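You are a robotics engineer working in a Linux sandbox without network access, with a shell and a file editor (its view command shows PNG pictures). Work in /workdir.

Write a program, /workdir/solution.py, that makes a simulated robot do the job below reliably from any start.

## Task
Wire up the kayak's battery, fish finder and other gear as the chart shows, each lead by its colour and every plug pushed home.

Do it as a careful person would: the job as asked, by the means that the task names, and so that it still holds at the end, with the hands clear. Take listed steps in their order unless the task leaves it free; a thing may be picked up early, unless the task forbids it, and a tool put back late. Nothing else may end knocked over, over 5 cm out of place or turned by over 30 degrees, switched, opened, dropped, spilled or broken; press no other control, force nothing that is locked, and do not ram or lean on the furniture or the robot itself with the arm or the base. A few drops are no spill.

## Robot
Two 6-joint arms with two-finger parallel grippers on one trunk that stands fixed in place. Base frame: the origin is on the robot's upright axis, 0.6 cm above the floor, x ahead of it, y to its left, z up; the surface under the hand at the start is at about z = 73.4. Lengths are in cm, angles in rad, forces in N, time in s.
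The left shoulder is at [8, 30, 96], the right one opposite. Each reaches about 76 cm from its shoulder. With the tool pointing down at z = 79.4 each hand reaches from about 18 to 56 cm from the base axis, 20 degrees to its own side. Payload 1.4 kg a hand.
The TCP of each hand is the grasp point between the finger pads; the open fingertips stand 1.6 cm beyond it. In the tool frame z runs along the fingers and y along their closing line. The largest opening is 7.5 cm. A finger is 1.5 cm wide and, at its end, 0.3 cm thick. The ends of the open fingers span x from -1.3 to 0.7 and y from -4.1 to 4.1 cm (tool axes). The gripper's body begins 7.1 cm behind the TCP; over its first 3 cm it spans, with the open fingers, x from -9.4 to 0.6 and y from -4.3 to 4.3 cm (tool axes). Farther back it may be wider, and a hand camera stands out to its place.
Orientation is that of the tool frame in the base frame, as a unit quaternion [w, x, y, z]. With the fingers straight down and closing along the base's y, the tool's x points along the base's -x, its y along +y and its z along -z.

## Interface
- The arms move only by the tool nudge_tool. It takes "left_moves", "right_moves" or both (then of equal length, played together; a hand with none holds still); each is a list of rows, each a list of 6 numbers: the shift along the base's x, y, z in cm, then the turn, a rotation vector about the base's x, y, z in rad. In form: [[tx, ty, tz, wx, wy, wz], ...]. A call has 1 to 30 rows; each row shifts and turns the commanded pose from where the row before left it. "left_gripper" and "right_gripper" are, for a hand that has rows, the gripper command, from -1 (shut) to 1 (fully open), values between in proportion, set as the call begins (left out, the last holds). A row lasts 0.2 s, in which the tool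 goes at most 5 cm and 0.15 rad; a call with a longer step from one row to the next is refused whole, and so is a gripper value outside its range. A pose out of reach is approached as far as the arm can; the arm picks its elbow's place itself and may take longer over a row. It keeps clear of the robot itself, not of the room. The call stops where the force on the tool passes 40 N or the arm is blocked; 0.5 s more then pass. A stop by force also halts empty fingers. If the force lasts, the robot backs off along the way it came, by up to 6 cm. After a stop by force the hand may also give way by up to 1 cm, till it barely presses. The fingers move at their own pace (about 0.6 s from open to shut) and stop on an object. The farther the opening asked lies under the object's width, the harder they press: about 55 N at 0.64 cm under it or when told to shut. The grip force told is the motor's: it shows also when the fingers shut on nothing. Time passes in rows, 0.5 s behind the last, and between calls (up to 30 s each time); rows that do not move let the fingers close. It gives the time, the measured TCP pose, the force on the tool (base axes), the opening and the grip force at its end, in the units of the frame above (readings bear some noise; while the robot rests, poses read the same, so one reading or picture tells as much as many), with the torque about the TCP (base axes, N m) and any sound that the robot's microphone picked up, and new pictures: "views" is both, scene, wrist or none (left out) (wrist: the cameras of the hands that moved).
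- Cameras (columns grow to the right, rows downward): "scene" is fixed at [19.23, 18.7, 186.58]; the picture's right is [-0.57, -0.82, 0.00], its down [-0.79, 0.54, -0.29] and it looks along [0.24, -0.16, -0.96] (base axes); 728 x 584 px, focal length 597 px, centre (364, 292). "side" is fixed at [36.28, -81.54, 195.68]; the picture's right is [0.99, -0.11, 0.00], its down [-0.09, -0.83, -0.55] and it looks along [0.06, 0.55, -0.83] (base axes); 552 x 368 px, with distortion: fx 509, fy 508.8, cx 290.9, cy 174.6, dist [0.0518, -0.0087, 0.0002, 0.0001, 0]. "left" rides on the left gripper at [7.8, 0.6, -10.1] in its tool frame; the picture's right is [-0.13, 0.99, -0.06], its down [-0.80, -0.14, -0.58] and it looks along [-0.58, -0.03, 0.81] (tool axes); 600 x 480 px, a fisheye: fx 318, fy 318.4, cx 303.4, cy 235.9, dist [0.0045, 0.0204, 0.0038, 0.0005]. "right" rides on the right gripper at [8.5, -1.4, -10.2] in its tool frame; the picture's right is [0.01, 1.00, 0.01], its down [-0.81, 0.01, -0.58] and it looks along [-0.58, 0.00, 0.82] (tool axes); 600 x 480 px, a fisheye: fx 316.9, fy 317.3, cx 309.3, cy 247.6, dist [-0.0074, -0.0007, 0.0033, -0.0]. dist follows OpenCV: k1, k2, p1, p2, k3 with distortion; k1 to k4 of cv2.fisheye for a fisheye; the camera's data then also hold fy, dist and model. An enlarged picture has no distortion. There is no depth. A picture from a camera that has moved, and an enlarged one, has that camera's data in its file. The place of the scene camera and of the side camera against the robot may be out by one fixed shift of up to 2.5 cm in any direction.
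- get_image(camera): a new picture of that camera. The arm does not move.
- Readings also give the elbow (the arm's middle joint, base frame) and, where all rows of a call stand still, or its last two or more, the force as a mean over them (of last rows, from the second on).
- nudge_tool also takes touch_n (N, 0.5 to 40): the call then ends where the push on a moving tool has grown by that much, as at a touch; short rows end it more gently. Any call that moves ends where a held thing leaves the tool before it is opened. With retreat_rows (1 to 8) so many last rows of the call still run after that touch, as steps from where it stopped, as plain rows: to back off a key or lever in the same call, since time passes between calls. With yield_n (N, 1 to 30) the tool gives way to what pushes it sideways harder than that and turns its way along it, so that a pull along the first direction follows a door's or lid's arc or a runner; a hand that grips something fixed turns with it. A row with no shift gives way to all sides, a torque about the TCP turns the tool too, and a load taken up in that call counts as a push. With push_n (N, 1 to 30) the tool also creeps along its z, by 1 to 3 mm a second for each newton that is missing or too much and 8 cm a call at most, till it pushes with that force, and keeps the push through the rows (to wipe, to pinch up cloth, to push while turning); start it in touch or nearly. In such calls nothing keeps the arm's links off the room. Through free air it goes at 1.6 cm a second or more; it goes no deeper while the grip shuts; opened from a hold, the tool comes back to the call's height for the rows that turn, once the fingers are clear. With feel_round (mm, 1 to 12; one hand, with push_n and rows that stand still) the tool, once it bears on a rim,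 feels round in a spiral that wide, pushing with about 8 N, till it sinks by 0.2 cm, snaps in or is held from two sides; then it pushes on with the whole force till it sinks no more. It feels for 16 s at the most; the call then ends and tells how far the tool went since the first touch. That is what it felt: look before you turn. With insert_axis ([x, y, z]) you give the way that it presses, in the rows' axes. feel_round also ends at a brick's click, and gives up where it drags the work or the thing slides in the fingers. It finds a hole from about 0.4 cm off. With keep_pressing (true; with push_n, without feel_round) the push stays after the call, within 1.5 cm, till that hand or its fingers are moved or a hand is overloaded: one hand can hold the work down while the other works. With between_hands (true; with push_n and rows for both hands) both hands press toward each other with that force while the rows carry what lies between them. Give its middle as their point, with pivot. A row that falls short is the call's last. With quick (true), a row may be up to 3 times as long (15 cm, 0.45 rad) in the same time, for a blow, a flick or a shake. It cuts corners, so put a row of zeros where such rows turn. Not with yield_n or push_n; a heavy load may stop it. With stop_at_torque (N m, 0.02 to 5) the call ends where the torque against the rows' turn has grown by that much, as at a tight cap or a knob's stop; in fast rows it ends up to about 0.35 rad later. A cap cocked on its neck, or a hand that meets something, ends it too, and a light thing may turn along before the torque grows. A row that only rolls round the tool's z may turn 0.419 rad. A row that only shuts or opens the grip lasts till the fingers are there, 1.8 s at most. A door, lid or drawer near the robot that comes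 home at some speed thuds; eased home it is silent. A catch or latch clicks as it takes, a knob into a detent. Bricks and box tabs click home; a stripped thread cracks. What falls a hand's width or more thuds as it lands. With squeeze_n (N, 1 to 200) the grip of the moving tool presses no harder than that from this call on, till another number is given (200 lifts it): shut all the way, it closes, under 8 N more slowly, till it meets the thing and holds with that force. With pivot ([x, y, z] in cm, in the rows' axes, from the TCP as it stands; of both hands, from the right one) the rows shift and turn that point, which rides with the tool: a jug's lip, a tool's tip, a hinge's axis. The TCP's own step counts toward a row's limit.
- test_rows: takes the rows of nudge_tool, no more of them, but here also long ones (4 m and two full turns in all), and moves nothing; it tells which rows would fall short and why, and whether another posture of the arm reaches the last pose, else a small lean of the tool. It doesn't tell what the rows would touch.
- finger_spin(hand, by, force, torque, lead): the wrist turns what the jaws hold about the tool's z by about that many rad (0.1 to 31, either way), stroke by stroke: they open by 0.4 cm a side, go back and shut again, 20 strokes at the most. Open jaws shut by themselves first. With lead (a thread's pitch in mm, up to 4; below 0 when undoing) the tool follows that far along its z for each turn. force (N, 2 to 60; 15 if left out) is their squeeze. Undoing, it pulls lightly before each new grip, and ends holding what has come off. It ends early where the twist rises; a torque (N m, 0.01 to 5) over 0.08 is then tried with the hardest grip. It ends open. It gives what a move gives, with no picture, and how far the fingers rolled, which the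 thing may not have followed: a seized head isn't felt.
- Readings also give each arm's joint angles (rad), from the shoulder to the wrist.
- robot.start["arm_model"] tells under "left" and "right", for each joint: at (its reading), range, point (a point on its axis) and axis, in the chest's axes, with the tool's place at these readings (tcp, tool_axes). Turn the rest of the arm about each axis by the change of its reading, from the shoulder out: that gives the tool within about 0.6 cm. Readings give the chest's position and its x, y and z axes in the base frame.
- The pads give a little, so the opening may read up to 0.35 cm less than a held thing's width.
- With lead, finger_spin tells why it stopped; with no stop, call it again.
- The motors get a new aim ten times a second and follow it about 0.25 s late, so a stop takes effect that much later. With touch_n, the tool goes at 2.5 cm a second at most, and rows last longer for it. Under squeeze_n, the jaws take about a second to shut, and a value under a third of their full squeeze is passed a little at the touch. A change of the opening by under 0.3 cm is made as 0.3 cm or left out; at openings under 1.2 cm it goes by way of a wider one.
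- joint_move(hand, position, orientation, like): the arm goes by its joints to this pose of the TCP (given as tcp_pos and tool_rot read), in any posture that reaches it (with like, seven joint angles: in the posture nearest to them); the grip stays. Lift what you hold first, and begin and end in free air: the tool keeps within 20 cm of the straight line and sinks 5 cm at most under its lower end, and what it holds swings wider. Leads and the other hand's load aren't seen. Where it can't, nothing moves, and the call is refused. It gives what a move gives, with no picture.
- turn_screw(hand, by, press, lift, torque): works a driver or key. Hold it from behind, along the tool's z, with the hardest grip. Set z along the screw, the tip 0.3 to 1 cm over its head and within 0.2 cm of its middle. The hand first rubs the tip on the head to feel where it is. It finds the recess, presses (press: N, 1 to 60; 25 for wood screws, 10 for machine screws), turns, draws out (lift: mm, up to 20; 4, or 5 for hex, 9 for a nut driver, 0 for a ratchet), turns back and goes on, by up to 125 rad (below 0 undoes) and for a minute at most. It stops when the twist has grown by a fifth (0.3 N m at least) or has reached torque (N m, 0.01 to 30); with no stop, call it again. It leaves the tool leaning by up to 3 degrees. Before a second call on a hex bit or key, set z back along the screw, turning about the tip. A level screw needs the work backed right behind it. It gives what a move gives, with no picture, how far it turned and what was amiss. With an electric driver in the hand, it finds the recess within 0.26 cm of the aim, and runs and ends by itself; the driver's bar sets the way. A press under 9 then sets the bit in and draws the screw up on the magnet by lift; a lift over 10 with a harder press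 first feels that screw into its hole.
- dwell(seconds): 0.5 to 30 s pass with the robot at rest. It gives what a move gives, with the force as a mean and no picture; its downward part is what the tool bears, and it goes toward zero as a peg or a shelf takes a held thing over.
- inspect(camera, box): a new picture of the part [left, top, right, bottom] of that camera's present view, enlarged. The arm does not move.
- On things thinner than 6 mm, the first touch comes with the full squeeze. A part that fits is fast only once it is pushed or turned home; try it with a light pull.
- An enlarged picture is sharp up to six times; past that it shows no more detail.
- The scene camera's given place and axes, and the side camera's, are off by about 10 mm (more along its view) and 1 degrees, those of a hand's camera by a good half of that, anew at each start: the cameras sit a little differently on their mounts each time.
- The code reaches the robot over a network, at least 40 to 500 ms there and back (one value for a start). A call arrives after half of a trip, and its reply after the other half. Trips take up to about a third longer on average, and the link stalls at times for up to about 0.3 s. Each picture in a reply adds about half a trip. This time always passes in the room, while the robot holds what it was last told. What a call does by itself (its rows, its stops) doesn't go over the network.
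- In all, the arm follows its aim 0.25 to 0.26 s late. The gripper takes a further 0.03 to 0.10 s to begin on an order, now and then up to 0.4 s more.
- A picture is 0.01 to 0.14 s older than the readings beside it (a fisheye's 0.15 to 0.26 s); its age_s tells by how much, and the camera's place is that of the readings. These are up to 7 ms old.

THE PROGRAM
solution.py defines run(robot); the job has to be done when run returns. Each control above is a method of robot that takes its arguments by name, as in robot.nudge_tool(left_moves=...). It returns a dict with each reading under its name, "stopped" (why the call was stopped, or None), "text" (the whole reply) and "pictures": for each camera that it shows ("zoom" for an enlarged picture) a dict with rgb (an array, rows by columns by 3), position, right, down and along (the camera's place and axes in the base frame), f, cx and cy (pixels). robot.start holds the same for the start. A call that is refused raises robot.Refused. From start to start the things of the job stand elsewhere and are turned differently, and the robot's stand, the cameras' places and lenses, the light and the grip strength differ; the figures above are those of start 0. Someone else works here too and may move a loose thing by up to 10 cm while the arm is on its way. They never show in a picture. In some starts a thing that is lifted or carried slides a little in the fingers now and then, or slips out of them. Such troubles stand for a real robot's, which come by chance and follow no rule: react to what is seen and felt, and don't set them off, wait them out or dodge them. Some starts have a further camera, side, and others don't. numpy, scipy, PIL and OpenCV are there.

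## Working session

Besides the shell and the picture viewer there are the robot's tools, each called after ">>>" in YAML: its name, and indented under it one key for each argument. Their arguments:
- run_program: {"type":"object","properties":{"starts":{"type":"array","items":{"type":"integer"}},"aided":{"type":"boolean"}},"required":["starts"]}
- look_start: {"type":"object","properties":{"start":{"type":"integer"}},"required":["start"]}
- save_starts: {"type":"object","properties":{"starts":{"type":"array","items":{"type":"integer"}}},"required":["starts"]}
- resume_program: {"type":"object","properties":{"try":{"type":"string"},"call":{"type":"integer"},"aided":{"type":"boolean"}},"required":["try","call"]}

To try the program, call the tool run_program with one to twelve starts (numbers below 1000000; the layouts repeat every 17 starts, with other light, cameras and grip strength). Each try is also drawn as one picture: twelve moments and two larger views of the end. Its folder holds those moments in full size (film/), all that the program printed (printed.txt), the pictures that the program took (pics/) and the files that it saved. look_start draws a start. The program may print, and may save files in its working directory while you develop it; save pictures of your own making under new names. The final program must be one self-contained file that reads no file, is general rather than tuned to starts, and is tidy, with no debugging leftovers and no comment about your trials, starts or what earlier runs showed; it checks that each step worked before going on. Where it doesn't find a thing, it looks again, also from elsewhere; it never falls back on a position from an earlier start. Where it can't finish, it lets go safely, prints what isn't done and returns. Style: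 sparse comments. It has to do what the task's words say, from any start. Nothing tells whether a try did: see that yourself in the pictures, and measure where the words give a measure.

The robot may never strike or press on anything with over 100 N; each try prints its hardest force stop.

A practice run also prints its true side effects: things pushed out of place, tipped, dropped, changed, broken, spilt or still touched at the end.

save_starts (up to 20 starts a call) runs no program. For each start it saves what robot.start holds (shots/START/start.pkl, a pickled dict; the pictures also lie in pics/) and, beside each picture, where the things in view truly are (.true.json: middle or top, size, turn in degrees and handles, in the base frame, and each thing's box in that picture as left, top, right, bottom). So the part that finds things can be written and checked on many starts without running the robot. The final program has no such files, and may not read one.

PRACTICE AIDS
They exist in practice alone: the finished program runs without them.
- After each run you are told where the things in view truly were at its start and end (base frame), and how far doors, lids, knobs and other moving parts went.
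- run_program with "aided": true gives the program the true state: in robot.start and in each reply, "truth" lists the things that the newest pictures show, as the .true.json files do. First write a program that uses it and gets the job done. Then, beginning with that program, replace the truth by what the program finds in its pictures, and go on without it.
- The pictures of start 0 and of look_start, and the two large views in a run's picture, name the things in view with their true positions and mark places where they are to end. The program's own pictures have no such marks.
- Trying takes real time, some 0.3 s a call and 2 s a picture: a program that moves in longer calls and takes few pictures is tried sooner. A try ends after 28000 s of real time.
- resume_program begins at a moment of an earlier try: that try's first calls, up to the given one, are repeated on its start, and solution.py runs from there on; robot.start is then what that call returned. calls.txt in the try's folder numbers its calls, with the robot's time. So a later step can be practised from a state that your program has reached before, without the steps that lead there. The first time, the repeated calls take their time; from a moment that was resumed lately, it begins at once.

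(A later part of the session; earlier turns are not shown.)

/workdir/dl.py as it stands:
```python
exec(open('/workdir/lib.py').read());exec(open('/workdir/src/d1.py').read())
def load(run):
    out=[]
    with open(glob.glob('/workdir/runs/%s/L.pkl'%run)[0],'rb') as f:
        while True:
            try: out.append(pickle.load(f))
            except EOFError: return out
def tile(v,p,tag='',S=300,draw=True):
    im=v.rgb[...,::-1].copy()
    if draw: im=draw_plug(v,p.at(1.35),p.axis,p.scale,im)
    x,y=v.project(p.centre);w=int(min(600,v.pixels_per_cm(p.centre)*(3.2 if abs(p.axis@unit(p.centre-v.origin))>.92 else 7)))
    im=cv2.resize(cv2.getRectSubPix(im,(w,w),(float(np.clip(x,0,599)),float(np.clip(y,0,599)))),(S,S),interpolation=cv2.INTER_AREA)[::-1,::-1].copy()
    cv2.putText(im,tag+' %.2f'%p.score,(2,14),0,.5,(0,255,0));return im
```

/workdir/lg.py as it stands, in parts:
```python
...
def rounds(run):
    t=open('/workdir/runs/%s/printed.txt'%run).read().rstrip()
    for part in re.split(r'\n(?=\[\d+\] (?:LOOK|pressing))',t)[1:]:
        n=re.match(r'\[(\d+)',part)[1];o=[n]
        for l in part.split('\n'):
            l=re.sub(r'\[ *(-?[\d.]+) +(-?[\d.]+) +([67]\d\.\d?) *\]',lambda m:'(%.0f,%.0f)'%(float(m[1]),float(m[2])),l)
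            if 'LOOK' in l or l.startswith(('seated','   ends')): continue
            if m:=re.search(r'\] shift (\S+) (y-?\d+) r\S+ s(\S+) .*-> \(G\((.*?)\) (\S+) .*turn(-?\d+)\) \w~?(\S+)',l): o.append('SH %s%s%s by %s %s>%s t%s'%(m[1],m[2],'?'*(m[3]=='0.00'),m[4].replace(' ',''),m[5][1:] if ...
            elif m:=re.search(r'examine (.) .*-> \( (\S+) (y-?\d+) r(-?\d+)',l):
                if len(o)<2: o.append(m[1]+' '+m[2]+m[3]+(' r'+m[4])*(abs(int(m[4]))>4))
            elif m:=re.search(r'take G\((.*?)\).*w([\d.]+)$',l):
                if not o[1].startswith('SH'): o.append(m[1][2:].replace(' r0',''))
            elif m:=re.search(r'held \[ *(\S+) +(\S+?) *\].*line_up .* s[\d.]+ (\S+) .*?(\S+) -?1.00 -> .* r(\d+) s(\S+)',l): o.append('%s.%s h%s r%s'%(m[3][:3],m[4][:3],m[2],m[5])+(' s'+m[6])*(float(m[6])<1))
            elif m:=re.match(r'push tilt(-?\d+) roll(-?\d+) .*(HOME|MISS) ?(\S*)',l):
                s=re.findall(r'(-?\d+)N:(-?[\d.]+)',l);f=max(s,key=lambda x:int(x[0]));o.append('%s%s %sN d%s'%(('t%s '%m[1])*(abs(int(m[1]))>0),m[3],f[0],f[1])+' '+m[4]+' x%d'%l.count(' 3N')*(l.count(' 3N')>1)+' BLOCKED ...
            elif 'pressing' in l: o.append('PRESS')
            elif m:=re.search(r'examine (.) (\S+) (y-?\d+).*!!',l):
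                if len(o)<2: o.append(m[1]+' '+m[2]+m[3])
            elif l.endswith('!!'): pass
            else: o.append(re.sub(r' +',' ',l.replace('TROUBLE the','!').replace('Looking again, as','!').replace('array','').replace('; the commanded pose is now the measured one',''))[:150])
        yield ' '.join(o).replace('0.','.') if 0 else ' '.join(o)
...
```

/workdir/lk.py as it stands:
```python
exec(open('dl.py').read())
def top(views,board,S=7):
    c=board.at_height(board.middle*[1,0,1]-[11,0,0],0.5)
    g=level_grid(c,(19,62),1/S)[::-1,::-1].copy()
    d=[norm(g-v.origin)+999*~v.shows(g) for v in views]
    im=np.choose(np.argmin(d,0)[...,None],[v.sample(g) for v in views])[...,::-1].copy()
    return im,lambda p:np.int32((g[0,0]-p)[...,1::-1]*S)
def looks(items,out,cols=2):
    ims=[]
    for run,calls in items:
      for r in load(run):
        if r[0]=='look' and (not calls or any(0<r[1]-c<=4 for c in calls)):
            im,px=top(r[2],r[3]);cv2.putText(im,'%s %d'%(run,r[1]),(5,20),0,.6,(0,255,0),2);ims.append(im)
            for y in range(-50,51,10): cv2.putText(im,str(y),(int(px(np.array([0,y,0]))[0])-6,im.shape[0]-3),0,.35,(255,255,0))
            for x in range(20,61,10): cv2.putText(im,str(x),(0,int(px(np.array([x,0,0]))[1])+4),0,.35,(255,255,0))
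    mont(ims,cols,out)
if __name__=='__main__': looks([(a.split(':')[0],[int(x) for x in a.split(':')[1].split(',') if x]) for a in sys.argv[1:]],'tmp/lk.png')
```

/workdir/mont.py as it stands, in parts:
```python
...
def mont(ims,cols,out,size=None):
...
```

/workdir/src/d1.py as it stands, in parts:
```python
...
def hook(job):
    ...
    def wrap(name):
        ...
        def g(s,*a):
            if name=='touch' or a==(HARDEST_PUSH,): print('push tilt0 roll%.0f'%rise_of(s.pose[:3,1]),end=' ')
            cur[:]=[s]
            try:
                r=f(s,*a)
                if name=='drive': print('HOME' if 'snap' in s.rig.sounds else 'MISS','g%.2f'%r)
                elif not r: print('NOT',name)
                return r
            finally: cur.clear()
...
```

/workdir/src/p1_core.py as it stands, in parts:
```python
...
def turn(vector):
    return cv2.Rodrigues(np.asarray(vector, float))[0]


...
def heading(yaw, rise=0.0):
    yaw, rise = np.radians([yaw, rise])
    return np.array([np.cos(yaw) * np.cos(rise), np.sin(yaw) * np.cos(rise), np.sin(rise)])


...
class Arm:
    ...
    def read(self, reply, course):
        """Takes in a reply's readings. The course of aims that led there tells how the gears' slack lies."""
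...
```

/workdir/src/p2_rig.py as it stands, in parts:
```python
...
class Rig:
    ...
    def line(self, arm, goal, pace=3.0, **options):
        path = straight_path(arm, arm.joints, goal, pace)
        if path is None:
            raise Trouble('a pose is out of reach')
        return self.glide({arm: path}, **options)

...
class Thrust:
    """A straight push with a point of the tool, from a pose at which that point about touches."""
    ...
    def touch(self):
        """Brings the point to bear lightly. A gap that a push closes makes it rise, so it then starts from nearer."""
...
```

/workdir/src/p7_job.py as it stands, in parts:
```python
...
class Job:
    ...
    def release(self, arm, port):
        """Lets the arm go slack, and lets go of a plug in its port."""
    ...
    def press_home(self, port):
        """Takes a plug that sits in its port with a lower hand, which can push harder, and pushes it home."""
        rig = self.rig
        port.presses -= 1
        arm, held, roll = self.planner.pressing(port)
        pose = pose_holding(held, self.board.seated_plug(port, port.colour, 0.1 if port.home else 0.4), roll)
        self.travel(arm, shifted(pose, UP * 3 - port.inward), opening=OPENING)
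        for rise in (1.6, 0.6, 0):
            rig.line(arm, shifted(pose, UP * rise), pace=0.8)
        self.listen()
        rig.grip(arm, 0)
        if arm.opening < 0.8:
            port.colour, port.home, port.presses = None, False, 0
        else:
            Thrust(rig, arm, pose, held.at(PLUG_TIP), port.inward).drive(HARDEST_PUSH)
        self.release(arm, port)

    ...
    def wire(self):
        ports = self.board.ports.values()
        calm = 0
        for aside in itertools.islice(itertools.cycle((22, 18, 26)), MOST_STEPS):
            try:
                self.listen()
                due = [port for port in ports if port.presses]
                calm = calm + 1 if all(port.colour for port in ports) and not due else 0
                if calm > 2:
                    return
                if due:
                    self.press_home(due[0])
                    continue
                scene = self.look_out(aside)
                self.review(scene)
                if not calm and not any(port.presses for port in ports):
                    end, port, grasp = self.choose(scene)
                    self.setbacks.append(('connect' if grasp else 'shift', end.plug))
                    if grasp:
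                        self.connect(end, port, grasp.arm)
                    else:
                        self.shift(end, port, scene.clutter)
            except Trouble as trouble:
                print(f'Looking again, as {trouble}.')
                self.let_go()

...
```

>>> run_program:
  starts: [56,57,58]

```text
start 56: the program ran to its end; ended at 1080 s after 613 calls; force stops 0; side effects: none; picture: runs/022_start56/film.png
truly, at the start (base frame, cm): white lead middle [45.7, 6.4, 75.1]; white plug middle [40.7, 36.0, 75.4], turned 16.0 degrees; white plug middle [43.6, -22.9, 75.5], turned -109.0 degrees; blue lead middle [33.0, -12.0, 74.9]; blue plug middle [33.4, 7.8, 75.4], turned -14.0 degrees; blue plug middle [39.7, -31.3, 75.4], turned -159.0 degrees; yellow lead middle [31.8, 31.5, 75.0]; yellow plug middle [32.0, 46.9, 75.4], turned -19.0 degrees; yellow plug middle [39.9, 18.3, 75.4], turned -120.0 degrees; green lead middle [49.7, -20.1, 75.3]; green plug middle [46.4, -4.8, 75.5], turned 1.0 degrees; green plug middle [54.2, -34.3, 75.7], turned -80.0 degrees; red lead middle [47.8, 38.1, 75.0]; red plug middle [48.8, 54.7, 75.4], turned 161.0 degrees; red plug middle [48.3, 21.3, 75.4], turned -173.0 degrees; kayak battery middle [59.8, 14.5, 83.9], turned -90.0 degrees
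truly, at the end (base frame, cm): white lead middle [42.4, -3.6, 76.6]; white plug middle [51.4, 17.0, 79.3], turned -162.0 degrees; white plug middle [56.2, -23.9, 79.3], turned -82.0 degrees; blue lead middle [45.4, -2.8, 77.8]; blue plug middle [51.4, 12.0, 79.3], turned -24.0 degrees; blue plug middle [55.5, -15.9, 79.3], turned 97.0 degrees; yellow lead middle [41.4, 40.4, 78.0]; yellow plug middle [49.7, 46.2, 79.3], turned 116.0 degrees; yellow plug middle [50.7, 36.1, 79.3], turned 153.0 degrees; green lead middle [45.2, -0.6, 79.8]; green plug middle [51.4, 7.0, 79.3], turned -91.0 degrees; green plug middle [54.6, -6.5, 79.3], turned -84.0 degrees; red lead middle [44.2, 22.1, 78.6]; red plug middle [51.1, 30.4, 79.3], turned 81.0 degrees; red plug middle [51.4, 21.9, 79.3], turned -98.0 degrees; kayak battery middle [59.8, 14.5, 83.9], turned -90.0 degrees

start 57: the program ran to its end; ended at 1647 s after 898 calls; force stops 0; side effects: none; picture: runs/022_start57/film.png
truly, at the start (base frame, cm): white lead middle [37.9, -18.0, 74.5]; white plug middle [44.7, 7.6, 74.9], turned 13.0 degrees; white plug middle [35.5, -45.6, 74.9], turned -9.0 degrees; blue lead middle [47.9, -27.1, 74.5]; blue plug middle [43.6, -8.5, 74.9], turned 106.0 degrees; blue plug middle [48.2, -47.6, 74.9], turned -177.0 degrees; yellow lead middle [30.8, 21.0, 74.5]; yellow plug middle [33.6, 37.3, 74.9], turned -38.0 degrees; yellow plug middle [29.4, 4.5, 74.9], turned -150.0 degrees; green lead middle [36.9, -37.0, 74.8]; green plug middle [36.8, -21.1, 75.0], turned -98.0 degrees; green plug middle [39.3, -52.8, 74.9], turned 27.0 degrees; red lead middle [38.1, 15.8, 74.5]; red plug middle [43.5, 31.3, 74.9], turned -22.0 degrees; red plug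 middle [31.7, 0.6, 74.9], turned -69.0 degrees; kayak battery middle [54.4, -3.7, 82.9], turned -74.0 degrees
truly, at the end (base frame, cm): white lead middle [48.8, -57.7, 72.0]; white plug middle [47.1, -43.4, 78.5], turned -98.0 degrees; blue lead middle [39.1, -21.8, 76.0]; blue plug middle [47.7, -8.4, 78.5], turned -20.0 degrees; blue plug middle [47.3, -35.3, 78.5], turned 115.0 degrees; yellow lead middle [39.8, 22.5, 77.8]; yellow plug middle [48.9, 27.1, 78.7], turned -154.0 degrees; yellow plug middle [48.4, 16.8, 78.6], turned 1.0 degrees; green lead middle [40.0, -20.3, 78.2]; green plug middle [49.0, -12.9, 78.5], turned -71.0 degrees; green plug middle [47.7, -25.9, 78.6], turned -91.0 degrees; red lead middle [38.3, 6.8, 77.6]; red plug middle [48.3, 11.5, 78.6], turned 122.0 degrees; red plug middle [44.9, 0.7, 78.6], turned -71.0 degrees; kayak battery middle [54.6, -3.8, 82.9], turned -73.0 degrees; winch drum middle [41.1, 67.3, 79.1], turned -96.0 degrees

start 58: the program ran to its end; ended at 1596 s after 804 calls; force stops 0; side effects: none; picture: runs/022_start58/film.png
truly, at the start (base frame, cm): white lead middle [44.4, -2.3, 73.4]; white plug middle [40.3, 27.3, 73.7], turned 178.0 degrees; white plug middle [41.1, -31.0, 73.8], turned -115.0 degrees; blue lead middle [51.4, -22.7, 73.4]; blue plug middle [50.5, -2.3, 73.8], turned -172.0 degrees; blue plug middle [53.1, -42.2, 73.8], turned -2.0 degrees; yellow lead middle [40.1, 22.4, 73.3]; yellow plug middle [40.6, 37.8, 73.7], turned -152.0 degrees; yellow plug middle [41.3, 6.3, 73.7], turned -2.0 degrees; green lead middle [44.0, -24.7, 73.3]; green plug middle [44.1, -8.8, 73.7], turned 12.0 degrees; green plug middle [39.8, -39.8, 73.7], turned 164.0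 degrees; red lead middle [53.2, 21.4, 73.3]; red plug middle [50.9, 37.1, 73.7], turned 17.0 degrees; red plug middle [52.8, 5.9, 73.7], turned -118.0 degrees; kayak battery middle [60.1, -5.3, 81.6], turned -90.0 degrees
truly, at the end (base frame, cm): white lead middle [44.7, -20.9, 75.1]; white plug middle [52.1, -3.0, 77.2], turned 52.0 degrees; white plug middle [54.6, -38.8, 77.3], turned 164.0 degrees; blue lead middle [44.7, -20.5, 75.2]; blue plug middle [52.2, -7.6, 77.4], turned 161.0 degrees; blue plug middle [54.8, -30.8, 77.2], turned 97.0 degrees; yellow lead middle [47.6, 28.1, 75.6]; yellow plug middle [56.1, 31.6, 77.3], turned -8.0 degrees; yellow plug middle [55.5, 21.3, 77.3], turned -95.0 degrees; green lead middle [45.3, -17.2, 75.2]; green plug middle [52.1, -12.3, 77.2], turned 48.0 degrees; green plug middle [55.1, -21.4, 77.2], turned 144.0 degrees; red lead middle [46.4, 8.2, 76.5]; red plug middle [55.5, 16.0, 77.3], turned 87.0 degrees; red plug middle [52.2, 1.8, 77.3], turned 97.0 degrees; kayak battery middle [60.1, -5.3, 81.6], turned -90.0 degrees
```

```bash
cd /workdir; grep -h calib runs/022*/printed.txt; python3 lg.py '022*' | cut -c1-230
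```

```text
calib [580, 793]
calib [482, 730]
calib [740, 1058]
== 022_start56
27 L y(31,47)y70  # 39 force [([-3.9, -4.5, 7.2])] l48 tra.SON h0.02 r49 MISS 22N d0.41 g0.37
58 PRESS HOME 25N d0.26 g0.26
73 R b(33,8)y69 l45 bat.PUM h-0.13 r46 HOME 22N d1.27 g0.98
104 L y(37,21)y-75 r5 l45 fis.SON h0.1 r45 HOME 19N d0.73 g0.72
134 L b(35,-20)y-87 ! the fingers do not get down beside the blue lead.
144 L b(35,-20)y-85 l48 liv.PUM h-0.08 r49 HOME 13N d1.08 g0.88
172 L r(48,55)y79 l48 r-12 fis.POW h-0.3 r48 MISS 22N d0.44 g0.33
203 PRESS HOME 25N d0.23 g0.23
218 SH r(47,7)y-54 by ll15r0 ~(42,17)>(36,27) t-45
234 SH r(26,21)y-160? by ll15r0rev ~(31,23)>(38,18) t68 ! a pose is out of reach.
251 SH r(26,21)y-156? by ll15r0rev ~(33,24)>(37,21) t68
267 SH r(26,17)y-159? by ll15r0rev ~(32,19)>(37,19) t68
284 L r(36,7)y-95 r5 l45 bat.FIN h0.12 r45 HOME 16N d0.81 g0.63
313 SH g(46,-4)y104 by rl15r0rev ~(48,-18)>(39,-26) t23
329 SH g(15,-29)y-173? by rl15r0rev ~(32,-27)>(41,-20) t-68 ! the fingers do not hold the green lead as they should.
342 SH g(15,-28)y-178? by rl15r0rev ~(32,-27)>(41,-19) t-68 ! the fingers do not hold the green lead as they should.
355 SH g(15,-24)y173? by rl15r0rev ~(32,-26)>(48,-20) t-68 ! the fingers do not hold the green lead as they should.
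369 SH g(14,-26)y178? by rl15r0rev ~(29,-26)>(42,-15) t-90  # 379 right hand out of reach, approached as far as the arm can: row 1 (row 1: the arm would meet the robot's body; short by 0.6 cm and 0.017 rad) [( ! an arm was stopped
381 SH g(15,-24)y174? by rl0r0rev ~(26,-25)>(39,-14) t-68 ! the fingers do not hold the green lead as they should.
394 SH g(15,-24)y173? by rl15r0rev ~(32,-26)>(48,-20) t-68 ! the fingers do not hold the green lead as they should.
408 R g(44,-28)y6 r-10 l48 sol.SOL h-0.03 r47 HOME 16N d1.06 g0.72
437 SH g(25,-6)y144 by rl15r0rev ~(32,-9)>(37,-8) t-68
456 SH g(25,-3)y151 by rl15r0rev ~(32,-6)>(37,-6) t-68
475 SH g(25,-1)y136 by rl15r0rev ~(32,-6)>(38,4) t-45
494 SH g(26,8)y151 by ll15r0rev ~(34,4)>(38,7) t-68
513 R g(34,14)y115 l45 bat.SOL h0.13 r44 HOME 16N d1.26 g0.88
543 R w(42,-24)y-92 l42 r-12 ste.LIG h-0.05 r42 HOME 16N d0.66 g0.64
571 L w(41,27)y85 l48 bat.LIG h-0.19 r47 HOME 22N d0.90 g0.70
607
610 All ten plugs are home. DONE 10 cpu 120.574669444 real 1231.9455242156982
== 022_start57
27 R g(37,-22)y84 r5 l45 bat.SOL h0.04 r45 MISS 22N d0.14 g0.18
61 PRESS HOME 31N d0.79 g0.00
78 SH g(34,-39)y-95 by rl15r0 ~(35,-33)>(39,-29) t0
94 R g(38,-39)y-79 l48 sol.SOL h0.08 r48 HOME 16N d0.76 g0.58
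121 SH b(44,-9)y152 by rl0r-20 ~(47,-12)>(34,-22) t-68 ! the blue lead cannot be taken there.
126 SH b(47,-48)y-90 by rl0r20 >(39,-46) t0 ! the fingers do not hold the blue lead as they should.
140 SH b(47,-48)y-89 by rl0r20 >(40,-46) t0
157 R b(40,-46)y-95 l48 r12 liv.PUM h-0.11 r48 HOME 19N d0.42 g0.48
185 SH b(46,-6)y85 by rl35r-20 ~(46,-9)>(37,-2) t0
202 SH b(37,-1)y104 by rl35r0rev ~(43,-34)>(42,-39) t0 ! the fingers do not hold the blue lead as they should.
217 SH b(37,-2)y103 by rl15r0 ~(35,-18)>(34,-23) t0  # 228 force [([-2.3, -1.2, 8.8])]
234 R b(31,-4)y95 r7 l45 bat.PUM h0.05 r45 MISS 22N d0.50 g0.40
269 PRESS HOME 25N d0.22 g0.22
284 L r(45,30)y78 l48 r-12 fis.POW h0.09 r48 MISS 22N d0.38 g0.36
314 PRESS MISS 28N d0.10 g0.10
330 PRESS MISS 28N d0.01 g0.01
346 PRESS HOME 28N d0.34 g0.34
362 SH r(28,-7)y-89 by ll15r0 ~(28,-1)>(33,-1) t0
380 L r(32,-8)y-72 r5 l48 bat.FIN h0.01 r49 HOME 19N d1.07 g0.85
414 L y(29,4)y-104 r5 l48 fis.SON h0.01 r48 MISS 22N d0.70 g0.58
447 PRESS HOME 19N d0.01 g0.01
460 L y(34,40)y91 l48 tra.SON h0.05 r48 MISS 21N d0.41 g0.34
489 PRESS HOME 25N d0.07 g0.07
504 R w(35,-48)y-78 r6 l45 ste.LIG h-0.05 r45 HOME 19N d0.52 g0.62
532 SH w(46,6)y80 by rl35r0 ~(41,-7)>(30,-11) t68
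549 SH w(56,-19)y-37 by rl15r0 ~(41,-16)>(32,-24) t0 ! the white lead cannot be taken there.
556 L w(24,-1)y-141 ! the white lead is not where it was seen.
562 SH w(-3,-29)y160? by rl15r0rev ~(30,-41)>(48,-56) t90
579 SH w(7,-46)y153? by rl15r0rev ~(28,-56)>(51,-56) t0 ! the white lead is not where it was seen.
584 SH w(4,-48)y162? by rl15r0rev ~(26,-55)>(49,-55) t90 ! a pose is out of reach.
601 L w(24,-3)y-144 ! the white lead is not where it was seen.
607 SH w(53,-18)y-2 by rl35r0 ~(43,-15)>(34,-23) t23 ! the white lead cannot be taken there.
614 SH w(6,-48)y159? by rl15r0rev ~(25,-55)>(36,-35) t-68
630 SH w(9,-32)y146? by rl15r0rev ~(31,-47)>(53,-55) t0  # 643 force [([-10.8, 4.6, -1.5])]
646 SH w(-4,-38)y164? by rl15r0rev ~(27,-46)>(49,-54) t90 ! a pose is out of reach.
663 SH w(22,-37)y102 by rl15r0rev >(32,-29) t-23 ! the white lead is not where it was seen.
668 SH w(-4,-39)y168? by rl15r0rev ~(27,-46)>(49,-54) t90  # 680 force [([-0.3, 1. , 10. ])] ! a pose is out of reach.
685 SH w(-4,-39)y168? by rl15r0rev ~(30,-47)>(52,-55) t90 ! there is no clear way.
702 SH w(-4,-41)y172? by rl15r0rev ~(25,-46)>(46,-53) t90  # 713 force [([-0.2, 1.4, 10.5])]  # 714 force [([0. , 0.9, 9.5])] ! a pose is out of reach.
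719 SH w(-4,-40)y169? by rl15r0rev ~(30,-46)>(52,-54) t68
735 ! no loose lead is seen.
738 ! no loose lead is seen.
741 ! no loose lead is seen.
744 ! no loose lead is seen.
747 ! no loose lead is seen.
750 ! no loose lead is seen.
753 SH w(61,-58)y-62 by rl35r0 ~(58,-56)>(53,-54) t23 ! there is no clear way.
756 ! no loose lead is seen.
759 ! no loose lead is seen.
762 ! no loose lead is seen.
765 ! no loose lead is seen.
768 ! no loose lead is seen.
771 ! no loose lead is seen.
774 ! no loose lead is seen.
777 ! no loose lead is seen.
780 ! no loose lead is seen.
783 ! no loose lead is seen.
786 ! no loose lead is seen.
789 ! no loose lead is seen.
792 ! no loose lead is seen.
795 ! no loose lead is seen.
798 ! no loose lead is seen.
801 ! no loose lead is seen.
804 ! no loose lead is seen.
807 ! no loose lead is seen.
810 ! no loose lead is seen.
813 ! no loose lead is seen.
816 ! no loose lead is seen.
819 SH w(24,-1)y-148 by ll15r0 ~(27,2)>(33,7) t68 ! the white lead is not where it was seen.
825 ! no loose lead is seen.
829 SH w(56,-19)y-37 by rl15r0 ~(38,-16)>(28,-24) t0 ! the white lead cannot be taken there.
834 L w(24,-0)y-144 ! the white lead is not where it was seen.
840 ! no loose lead is seen.
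844 ! no loose lead is seen.
847 ! no loose lead is seen.
850 ! no loose lead is seen.
853 SH w(61,-58)y-62 by rl35r11 ~(56,-54)>(51,-54) t23 ! there is no clear way.
856 ! no loose lead is seen.
859 ! no loose lead is seen.
862 ! no loose lead is seen.
865 ! no loose lead is seen.
868 ! no loose lead is seen.
871 ! no loose lead is seen.
874 ! no loose lead is seen.
877 ! no loose lead is seen.
880 ! no loose lead is seen.
883 ! no loose lead is seen.
886 ! no loose lead is seen.
889 ! no loose lead is seen.
892 SH w(24,-0)y-149 by rl0r0rev >(32,2) t68 ! the white lead is not where it was seen. Not done: the white plug is not in battery LIGHT. DONE 9 cpu 250.493705521 real 1811.3575966358185
== 022_start58
27 L y(39,39)y109 l45 tra.SON h-0.03 r45 HOME 16N d0.74 g0.73
56 L y(35,15)y-97 l45 fis.SON h0.05 r45 HOME 13N d0.56 g0.51
82 SH r(52,7)y-89 by ll15r-11rev ~(52,13)>(48,20) t0
99 L r(47,14)y-98 l48 r12 bat.FIN h0.02 r48 HOME 16N d0.73 g0.71
128 SH r(44,28)y76 by ll15r0 ~(43,24)>(44,20) t0 ! the red lead cannot be taken there.
134 SH r(44,28)y76 by ll35r0rev ~(46,7)>(47,-1) t0
152 SH r(43,20)y66 by ll15r0 ~(39,13)>(38,5) t23
171 R r(28,17)y143 ! the red lead is not where it was seen.
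178 SH r(28,18)y133 by ll15r0rev ~(34,12)>(38,9) t-45  # 190 force [([-1.4, 0.7, 12.2])]  # 191 force [([-2.4, 2.3, 16.7])] ! the fingers do not get down beside the red lead.  # 192 force [([-3.5, 2.8, 16.5])]
193 R r(28,18)y138 ! the red lead is not where it was seen.
199 SH r(28,17)y138 by ll15r0rev ~(33,14)>(38,14) t-45  # 211 force [([-1.9, 1.4, 9.2])]  # 212 force [([-4.4, 2.2, 16.9])]  # 213 force [([-4.5, 2.9, 16. ])]
218 R g(44,-8)y100 r5 l48 r-12 bat.SOL h0.04 r48 MISS 22N d0.62 g0.33 x2
253 PRESS HOME 22N d0.42 g0.42
267 R g(41,-36)y-87 l48 sol.SOL h-0.07 r48 MISS 22N d0.57 g0.40
297 PRESS MISS 19N d-0.40 g0.00
310 PRESS HOME 28N d0.09 g0.09
326 R b(54,-41)y-90 ! the blue plug cannot be taken as it lies.
331 R r(36,21)y102 l48 fis.POW h-0.01 r48 HOME 19N d1.26 g1.06
361 SH b(50,-1)y100 by ll15r20rev ~(51,-5)>(40,-9) t0 ! the blue lead cannot be taken there.
368 SH b(54,-41)y-89 by rl35r0 ~(52,-36)>(47,-34) t0
385 SH b(50,-39)y-77 by rl35r0 ~(49,-35)>(42,-32) t0
401 R b(43,-37)y-84 l48 liv.PUM h-0.03 r48 MISS 22N d0.49 g0.41
430 PRESS HOME 25N d0.30 g0.30
445 SH b(51,1)y78? by rl35r-20 ~(50,-2)>(38,-2) t0
463 SH b(39,1)y106 by rl15r0 ~(41,-7)>(37,-10) t-23 ! the blue lead cannot be taken there.
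470 SH b(39,1)y105 by rl15r0 ~(40,-2)>(39,-7) t-23
489 SH b(38,-1)y116 by rl15r0 ~(40,-4)>(38,-8) t-23 ! the blue lead cannot be taken there.
496 SH b(38,-1)y116 by rl15r0 >(38,-6) t-23
514 SH b(40,-3)y102 by rl15r0 ~(41,-9)>(46,-9) t0 ! the blue lead cannot be taken there.
521 SH b(40,-2)y101 by rl15r0 ~(40,-6)>(45,-8) t0 ! the blue lead cannot be taken there.
528 SH b(40,-3)y101 by rl15r0rev ~(41,-25)>(43,-33) t23
546 SH b(39,-21)y64? by rl15r0rev ~(41,-34)>(44,-38) t23
563 SH b(40,-18)y88 by rl15r0rev ~(39,-36)>(41,-40) t0  # 574 force [([-3.7, -0.1, 9.3])]
580 SH b(37,-33)y106? by rl15r0rev ~(39,-39)>(42,-34) t-23
597 R b(38,-16)y83 ! the blue plug cannot be taken as it lies.
602 R b(38,-16)y84 ! the blue plug cannot be taken as it lies.
607 SH b(38,-16)y82 by rl15r0 >(38,-11) t0 ! the blue lead cannot be taken there.
612 SH b(38,-16)y82 by rl15r0 >(38,-11) t0
630 SH w(37,-30)y-99 by rl15r0rev ~(39,-23)>(44,-21) t23  # 643 force [([-3.5, 0.3, 10.1])]
648 R w(45,-29)y-82 l45 ste.LIG h-0.07 r45 HOME 22N d0.70 g0.64
677 R w(42,15)y88 l48 bat.LIG h-0.17 r47 HOME 16N d0.94 g0.56
710 SH b(37,-11)y84 by rl15r0 ~(37,-14)>(38,-6) t0
729 SH b(38,-4)y93 by rl15r0 >(42,3) t-23 ! the blue lead cannot be taken there.
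736 SH b(38,-4)y91 by rl15r0 ~(39,-8)>(40,-0) t0  # 750 force [([-1.8, -0.8, 9. ])]
755 R b(39,-1)y84 r6 l48 bat.PUM h0.1 r47 HOME 22N d1.10 g0.72 x3
797
801 All ten plugs are home. DONE 10 cpu 178.851189665 real 1783.5686841011047
```

```bash
cd /workdir && cat > sq.py <<'E'
# sq.py run first last y0 y1 : look-outs with the logged shift drawn in
exec(open('lk.py').read().split('if __name__')[0])
import re
def seq(run,a,b,y0,y1,S=7):
    t=open('runs/%s/printed.txt'%run).read();parts={int(re.match(r'\[(\d+)',p)[1]):p for p in re.split(r'\n(?=\[\d+\] LOOK)',t)[1:]}
    for r in load(run):
        if r[0]!='look': continue
        c=max(k for k in parts if k<r[1])
        if not a<=c<=b: continue
        im,px=top(r[2],r[3],S);P=lambda p:tuple(int(x) for x in px(p))
        V=lambda s:np.array([float(x) for x in s.split()])
        if m:=re.search(r'\] shift .*-> \(G\(.*?\) \w~?\[(.*?)\] .*turn(-?\d+)\) \w~?\[(.*?)\] y(-?\d+)',parts[c]):
            ok='Looking again' not in parts[c];col=(255,0,255) if ok else (0,0,0)
            cv2.arrowedLine(im,P(V(m[1])),P(V(m[3])),col,1);h=heading(int(m[4]))*2;cv2.line(im,P(V(m[3])-h),P(V(m[3])+h),(255,255,0),1)
        x0,x1=P(np.array([0,y1,0]))[0],P(np.array([0,y0,0]))[0];im=im[:,max(x0,0):x1].copy()
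        cv2.putText(im,str(c),(3,16),0,.55,(0,255,0),2);yield im
if __name__=='__main__':
    ims=[im for a in sys.argv[1:] for im in seq(a.split(',')[0],*map(int,a.split(',')[1:]))]
    mont(ims,max(1,1750//ims[0].shape[1]),'tmp/lk.png')
E
python3 sq.py 022_start57,504,562,-62,20 022_start57,614,630,-62,20 022_start57,719,735,-62,20 && echo ok
```

```text
ok
```

View /workdir/tmp/lk.png

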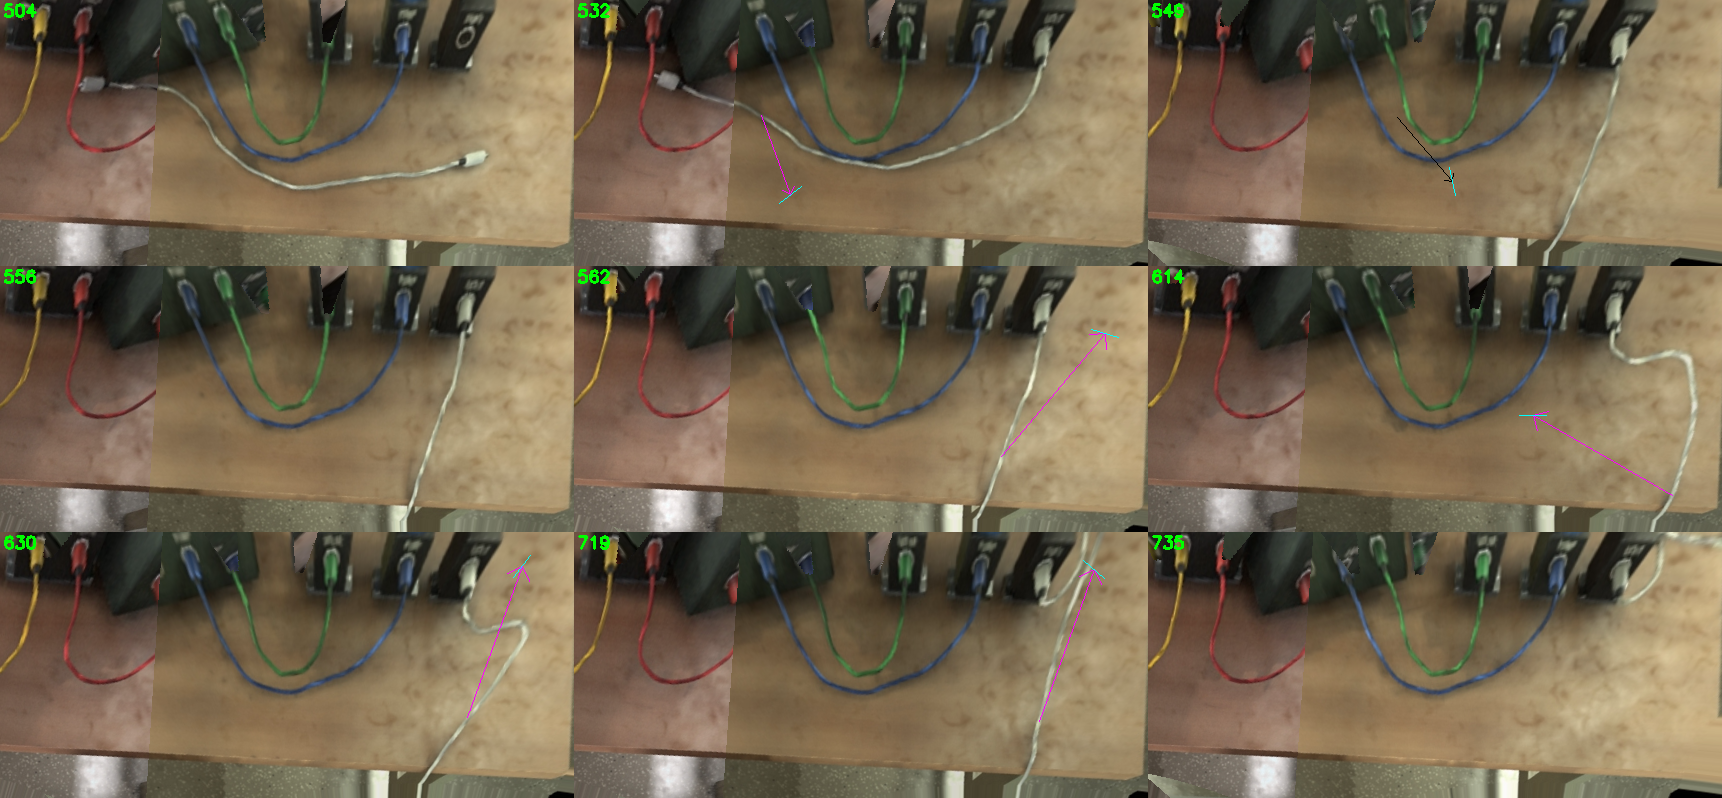

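```bash
cd /workdir
python3 sq.py 022_start56,172,284,-2,56 022_start56,313,329,-40,18 022_start56,408,513,-36,22 022_start58,128,218,-18,40  && echo ok
```

```text
ok
```

View /workdir/tmp/lk.png

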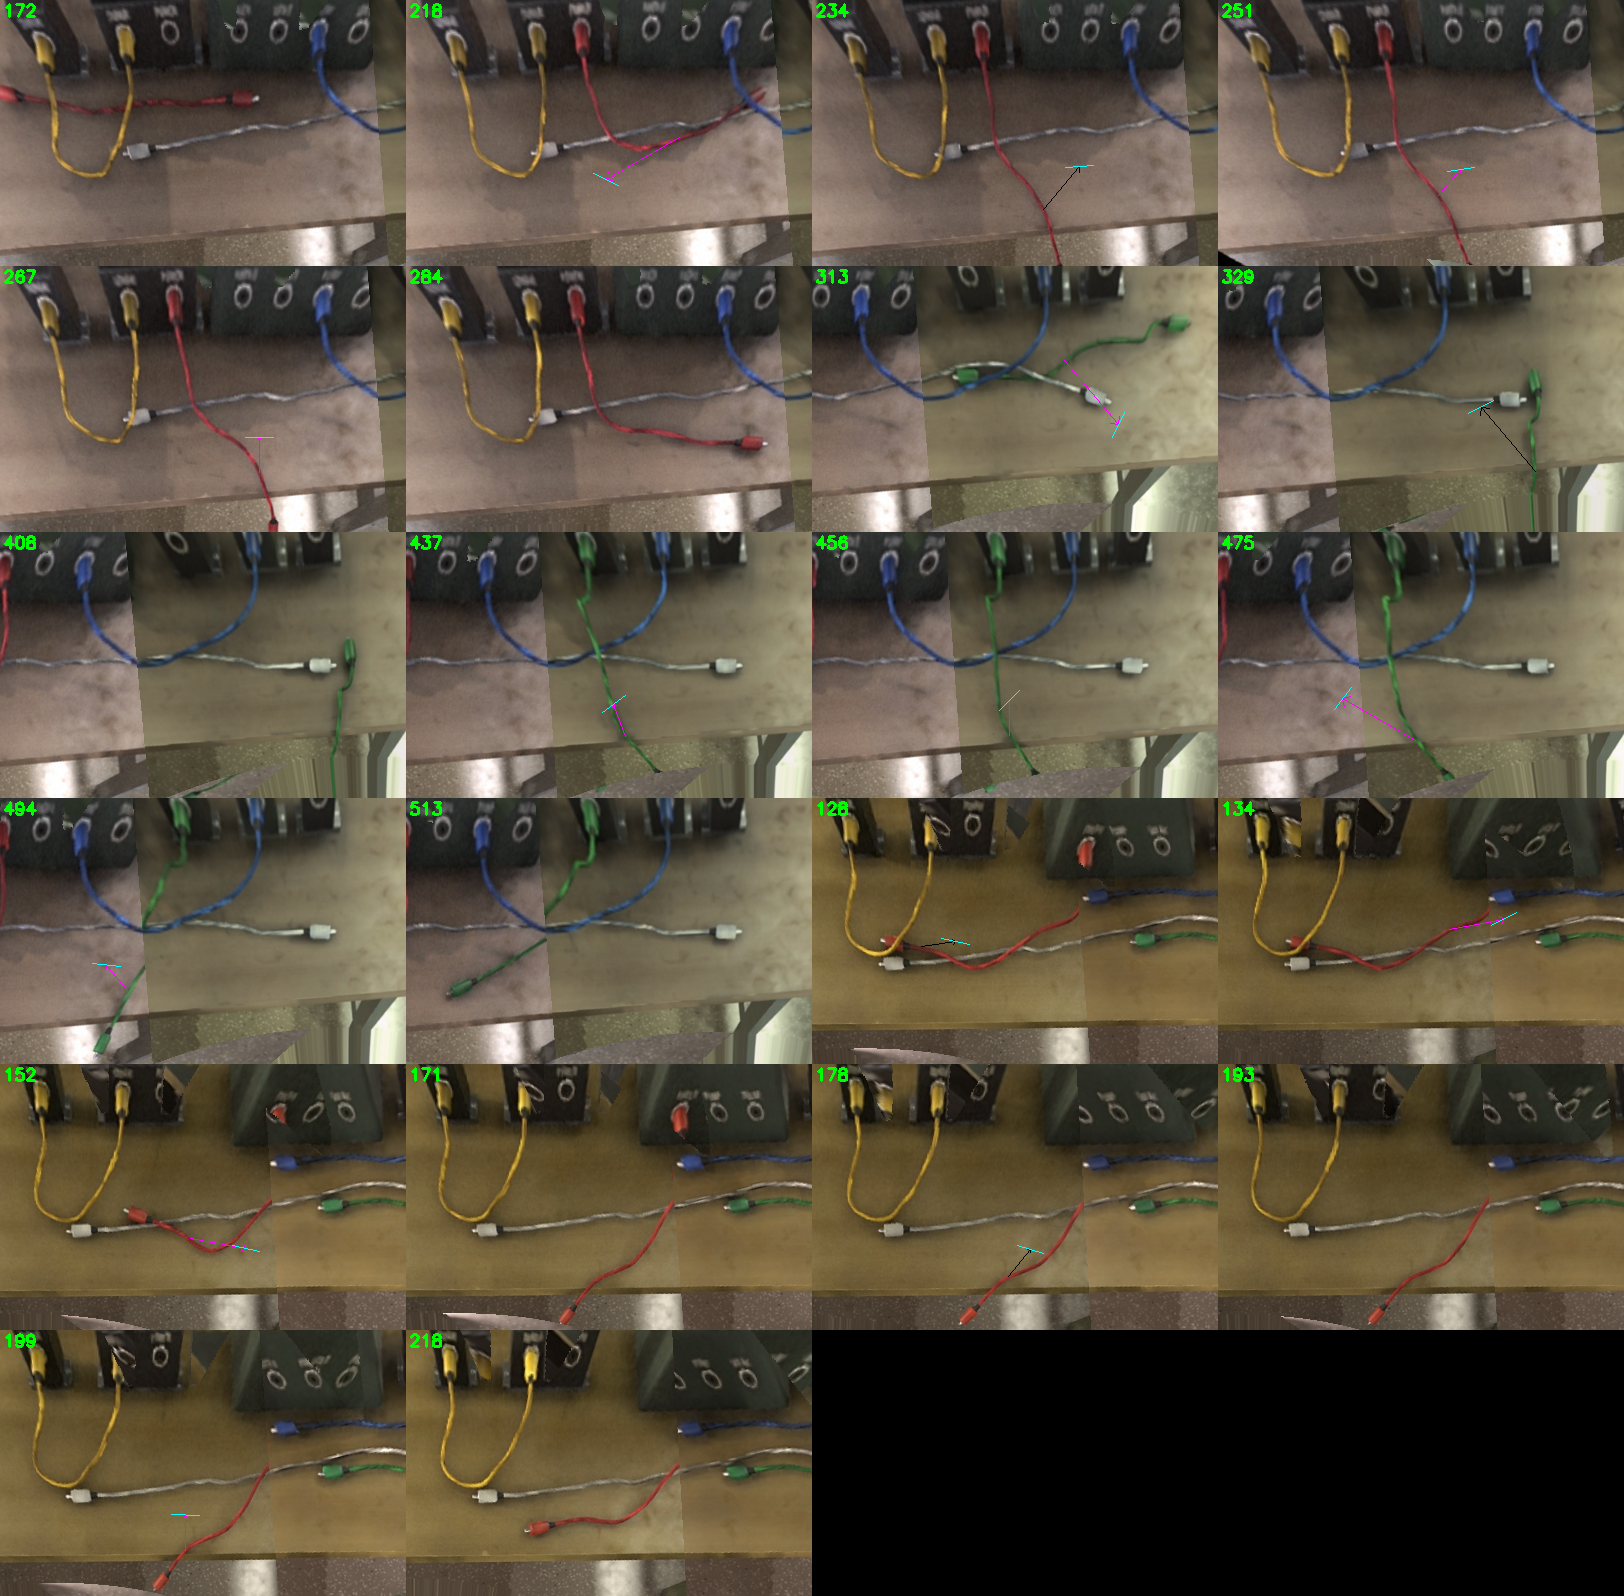

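```bash
cd /workdir
grep -h -A1 "pressing" runs/022_start5[678]/printed.txt | grep -v '^--' | sed -E 's/ -> \((.) .* r([0-9]+) s[0-9.]+ (-?[0-9]+)\)/ \1 l\2/; s/ +/ /g; s/0\./\./g; s/heard: //; s/pressing//; s/push tilt0//' | paste - - | cut -c1-290; grep -B4 "out of reach\.$" runs/022_start5[67]/printed.txt | cut -c30-200 | head -12
```

```text
[58]  transducer SONAR L l58 	 roll0 9N:.01,-.16,.03 13N:-.01,-.23,.01 16N:-.02,-.29,-.01 19N:-.04,-.32,-.02 22N:-.00,-.32,-.04 snap 25N:.26,-.35,.04 0N:.36,-.18,.11 HOME g.26
[203]  fish finder POWER L l58 	 roll30 9N:-.02,-.06,-.12 13N:-.05,-.07,-.13 16N:-.06,-.07,-.15 19N:-.04,-.04,-.15 22N:-.00,-.05,-.15 snap 25N:.23,-.10,-.15 0N:.33,-.00,-.07 HOME g.23
[61]  battery SOLAR R l58 	 roll30 9N:.05,-.20,-.10 13N:.02,-.25,-.12 16N:.00,-.24,-.12 19N:-.02,-.30,-.17 22N:.02,-.41,-.18 25N:.04,-.52,-.19 28N:.12,-.52,-.17 snap 31N:.79,-.97,.14 0N:.94,-.51,.35 HOME g.00
[269]  battery PUMP R l58 	 roll-15 9N:-.08,-.09,-.09 13N:-.10,-.13,-.07 16N:-.11,-.19,-.13 19N:-.09,-.22,-.11 22N:.08,-.31,-.11 snap 25N:.22,-.35,-.10 0N:.38,-.20,.01 HOME g.22
[314]  fish finder POWER L l58 	 roll0 9N:.01,-.15,.00 13N:-.00,-.14,-.04 16N:-.02,-.11,-.09 19N:-.03,-.11,-.13 22N:-.03,-.13,-.16 25N:.05,-.10,-.16 28N:.10,-.11,-.17 0N:.38,.15,.22 MISS g.10
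[330]  fish finder POWER L l58 	 roll0 9N:.06,-.12,-.13 13N:.06,-.12,-.19 16N:.04,-.13,-.23 19N:.02,-.12,-.26 22N:-.01,-.11,-.31 25N:-.01,-.09,-.36 28N:.01,-.07,-.37 0N:.28,.18,.04 MISS g.01
[346]  fish finder POWER L l58 	 roll0 9N:.25,-.12,.04 13N:.27,-.14,-.04 16N:.25,-.10,-.06 19N:.22,-.13,-.13 22N:.23,-.12,-.18 25N:.25,-.06,-.21 snap 28N:.34,-.06,-.25 0N:.56,.09,.16 HOME g.34
[447]  fish finder SONAR L l58 	 roll30 9N:-.00,-.09,.06 13N:-.02,-.09,-.05 16N:-.04,-.10,-.11 snap 19N:.01,-.14,-.15 0N:.18,.13,.18 HOME g.01
[489]  transducer SONAR L l58 	 roll30 9N:-.12,-.06,-.29 13N:-.15,-.07,-.37 16N:-.17,-.07,-.41 19N:-.19,-.08,-.44 22N:-.18,-.15,-.47 snap 25N:.07,-.25,-.22 0N:.25,-.17,.17 HOME g.07
[253]  battery SOLAR R l58 	 roll-15 9N:.14,-.03,-.01 13N:.14,-.05,-.09 16N:.12,-.09,-.10 19N:.12,-.11,-.15 snap 22N:.42,-.15,-.19 0N:.63,-.20,.07 HOME g.42
[297]  solar panel SOLAR R l58 	 roll30 9N:-.33,-.04,-.68 13N:-.36,-.08,-.73 16N:-.40,-.10,-.77 19N:-.40,-.13,-.79 0N:-.33,-.20,-.54 MISS g.00
[310]  solar panel SOLAR R l58 	 roll30 9N:-.22,-.20,-.31 13N:-.23,-.21,-.35 16N:-.25,-.25,-.40 19N:-.24,-.28,-.43 22N:-.25,-.29,-.47 25N:-.14,-.43,-.47 snap 28N:.09,-.46,-.47 0N:.18,-.31,-.13 HOME g.09
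[430]  livewell pump PUMP R l58 	 roll30 9N:.04,-.12,-.10 13N:.04,-.15,-.18 16N:.03,-.14,-.23 19N:-.01,-.17,-.25 22N:.01,-.17,-.27 snap 25N:.30,-.25,-.31 0N:.39,-.10,.02 HOME g.30
   ends (g[ 52.9 -34.   75.5] y-86 r-2 s0.68 n42 g[45.6 -4.4 75.5] y106 r-1 s0.67 n42)
[237] shift r[25.8 20.8 75.5] y-160 r0 s0.00 n37 (battery FINDER) -> (G(l l15 r0 rev) r~[31.4 22.9 75. ] y-154 r0 s0.00 turn68) r~[37.6 17.8 75. ] y-87 r0 s0.00
[237] examine L r~[31.4 22.9 75. ] y-154 r0 s0.00 -> ( r~[31.5 22.9 75. ] y-154 r0 s1.12 ) 
[239] take G(l l15 r0 rev) r~[31.5 22.9 75. ] y-154 r0 s1.12 -> r~[0.05 0.   1.17] y-0 r-15 s1.10 w0.34
Looking again, as a pose is out of reach.

   ends (w[  4.3 -48.3  74.9] y162 r0 s0.00 n70)
[587] shift w[  4.3 -48.3  74.9] y162 r0 s0.00 n70 (battery LIGHT) -> (G(r l15 r0 rev) w~[ 26.4 -55.4  74.5] y164 r0 s0.00 turn90) w~[ 49.4 -55.4  74.5] y-106 r0 s0.00
[587] examine R w~[ 26.4 -55.4  74.5] y164 r0 s0.00 -> ( w~[ 26.8 -54.2  74.5] y-170 r0 s1.14 ) 
[589] take G(r l15 r0 rev) w~[ 26.8 -54.2  74.5] y-170 r0 s1.14 -> w~[0.12 0.   1.17] y-0 r-15 s1.15 w0.19
Looking again, as a pose is out of reach.
```

```bash
cd /workdir && python3 sq.py 022_start58,445,445,-46,14 022_start58,470,470,-46,14 022_start58,496,496,-46,14 022_start58,528,580,-46,14 022_start58,612,630,-46,14 022_start58,710,710,-46,14 022_start58,736,755,-46,14  && echo ok
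```

```text
ok
```

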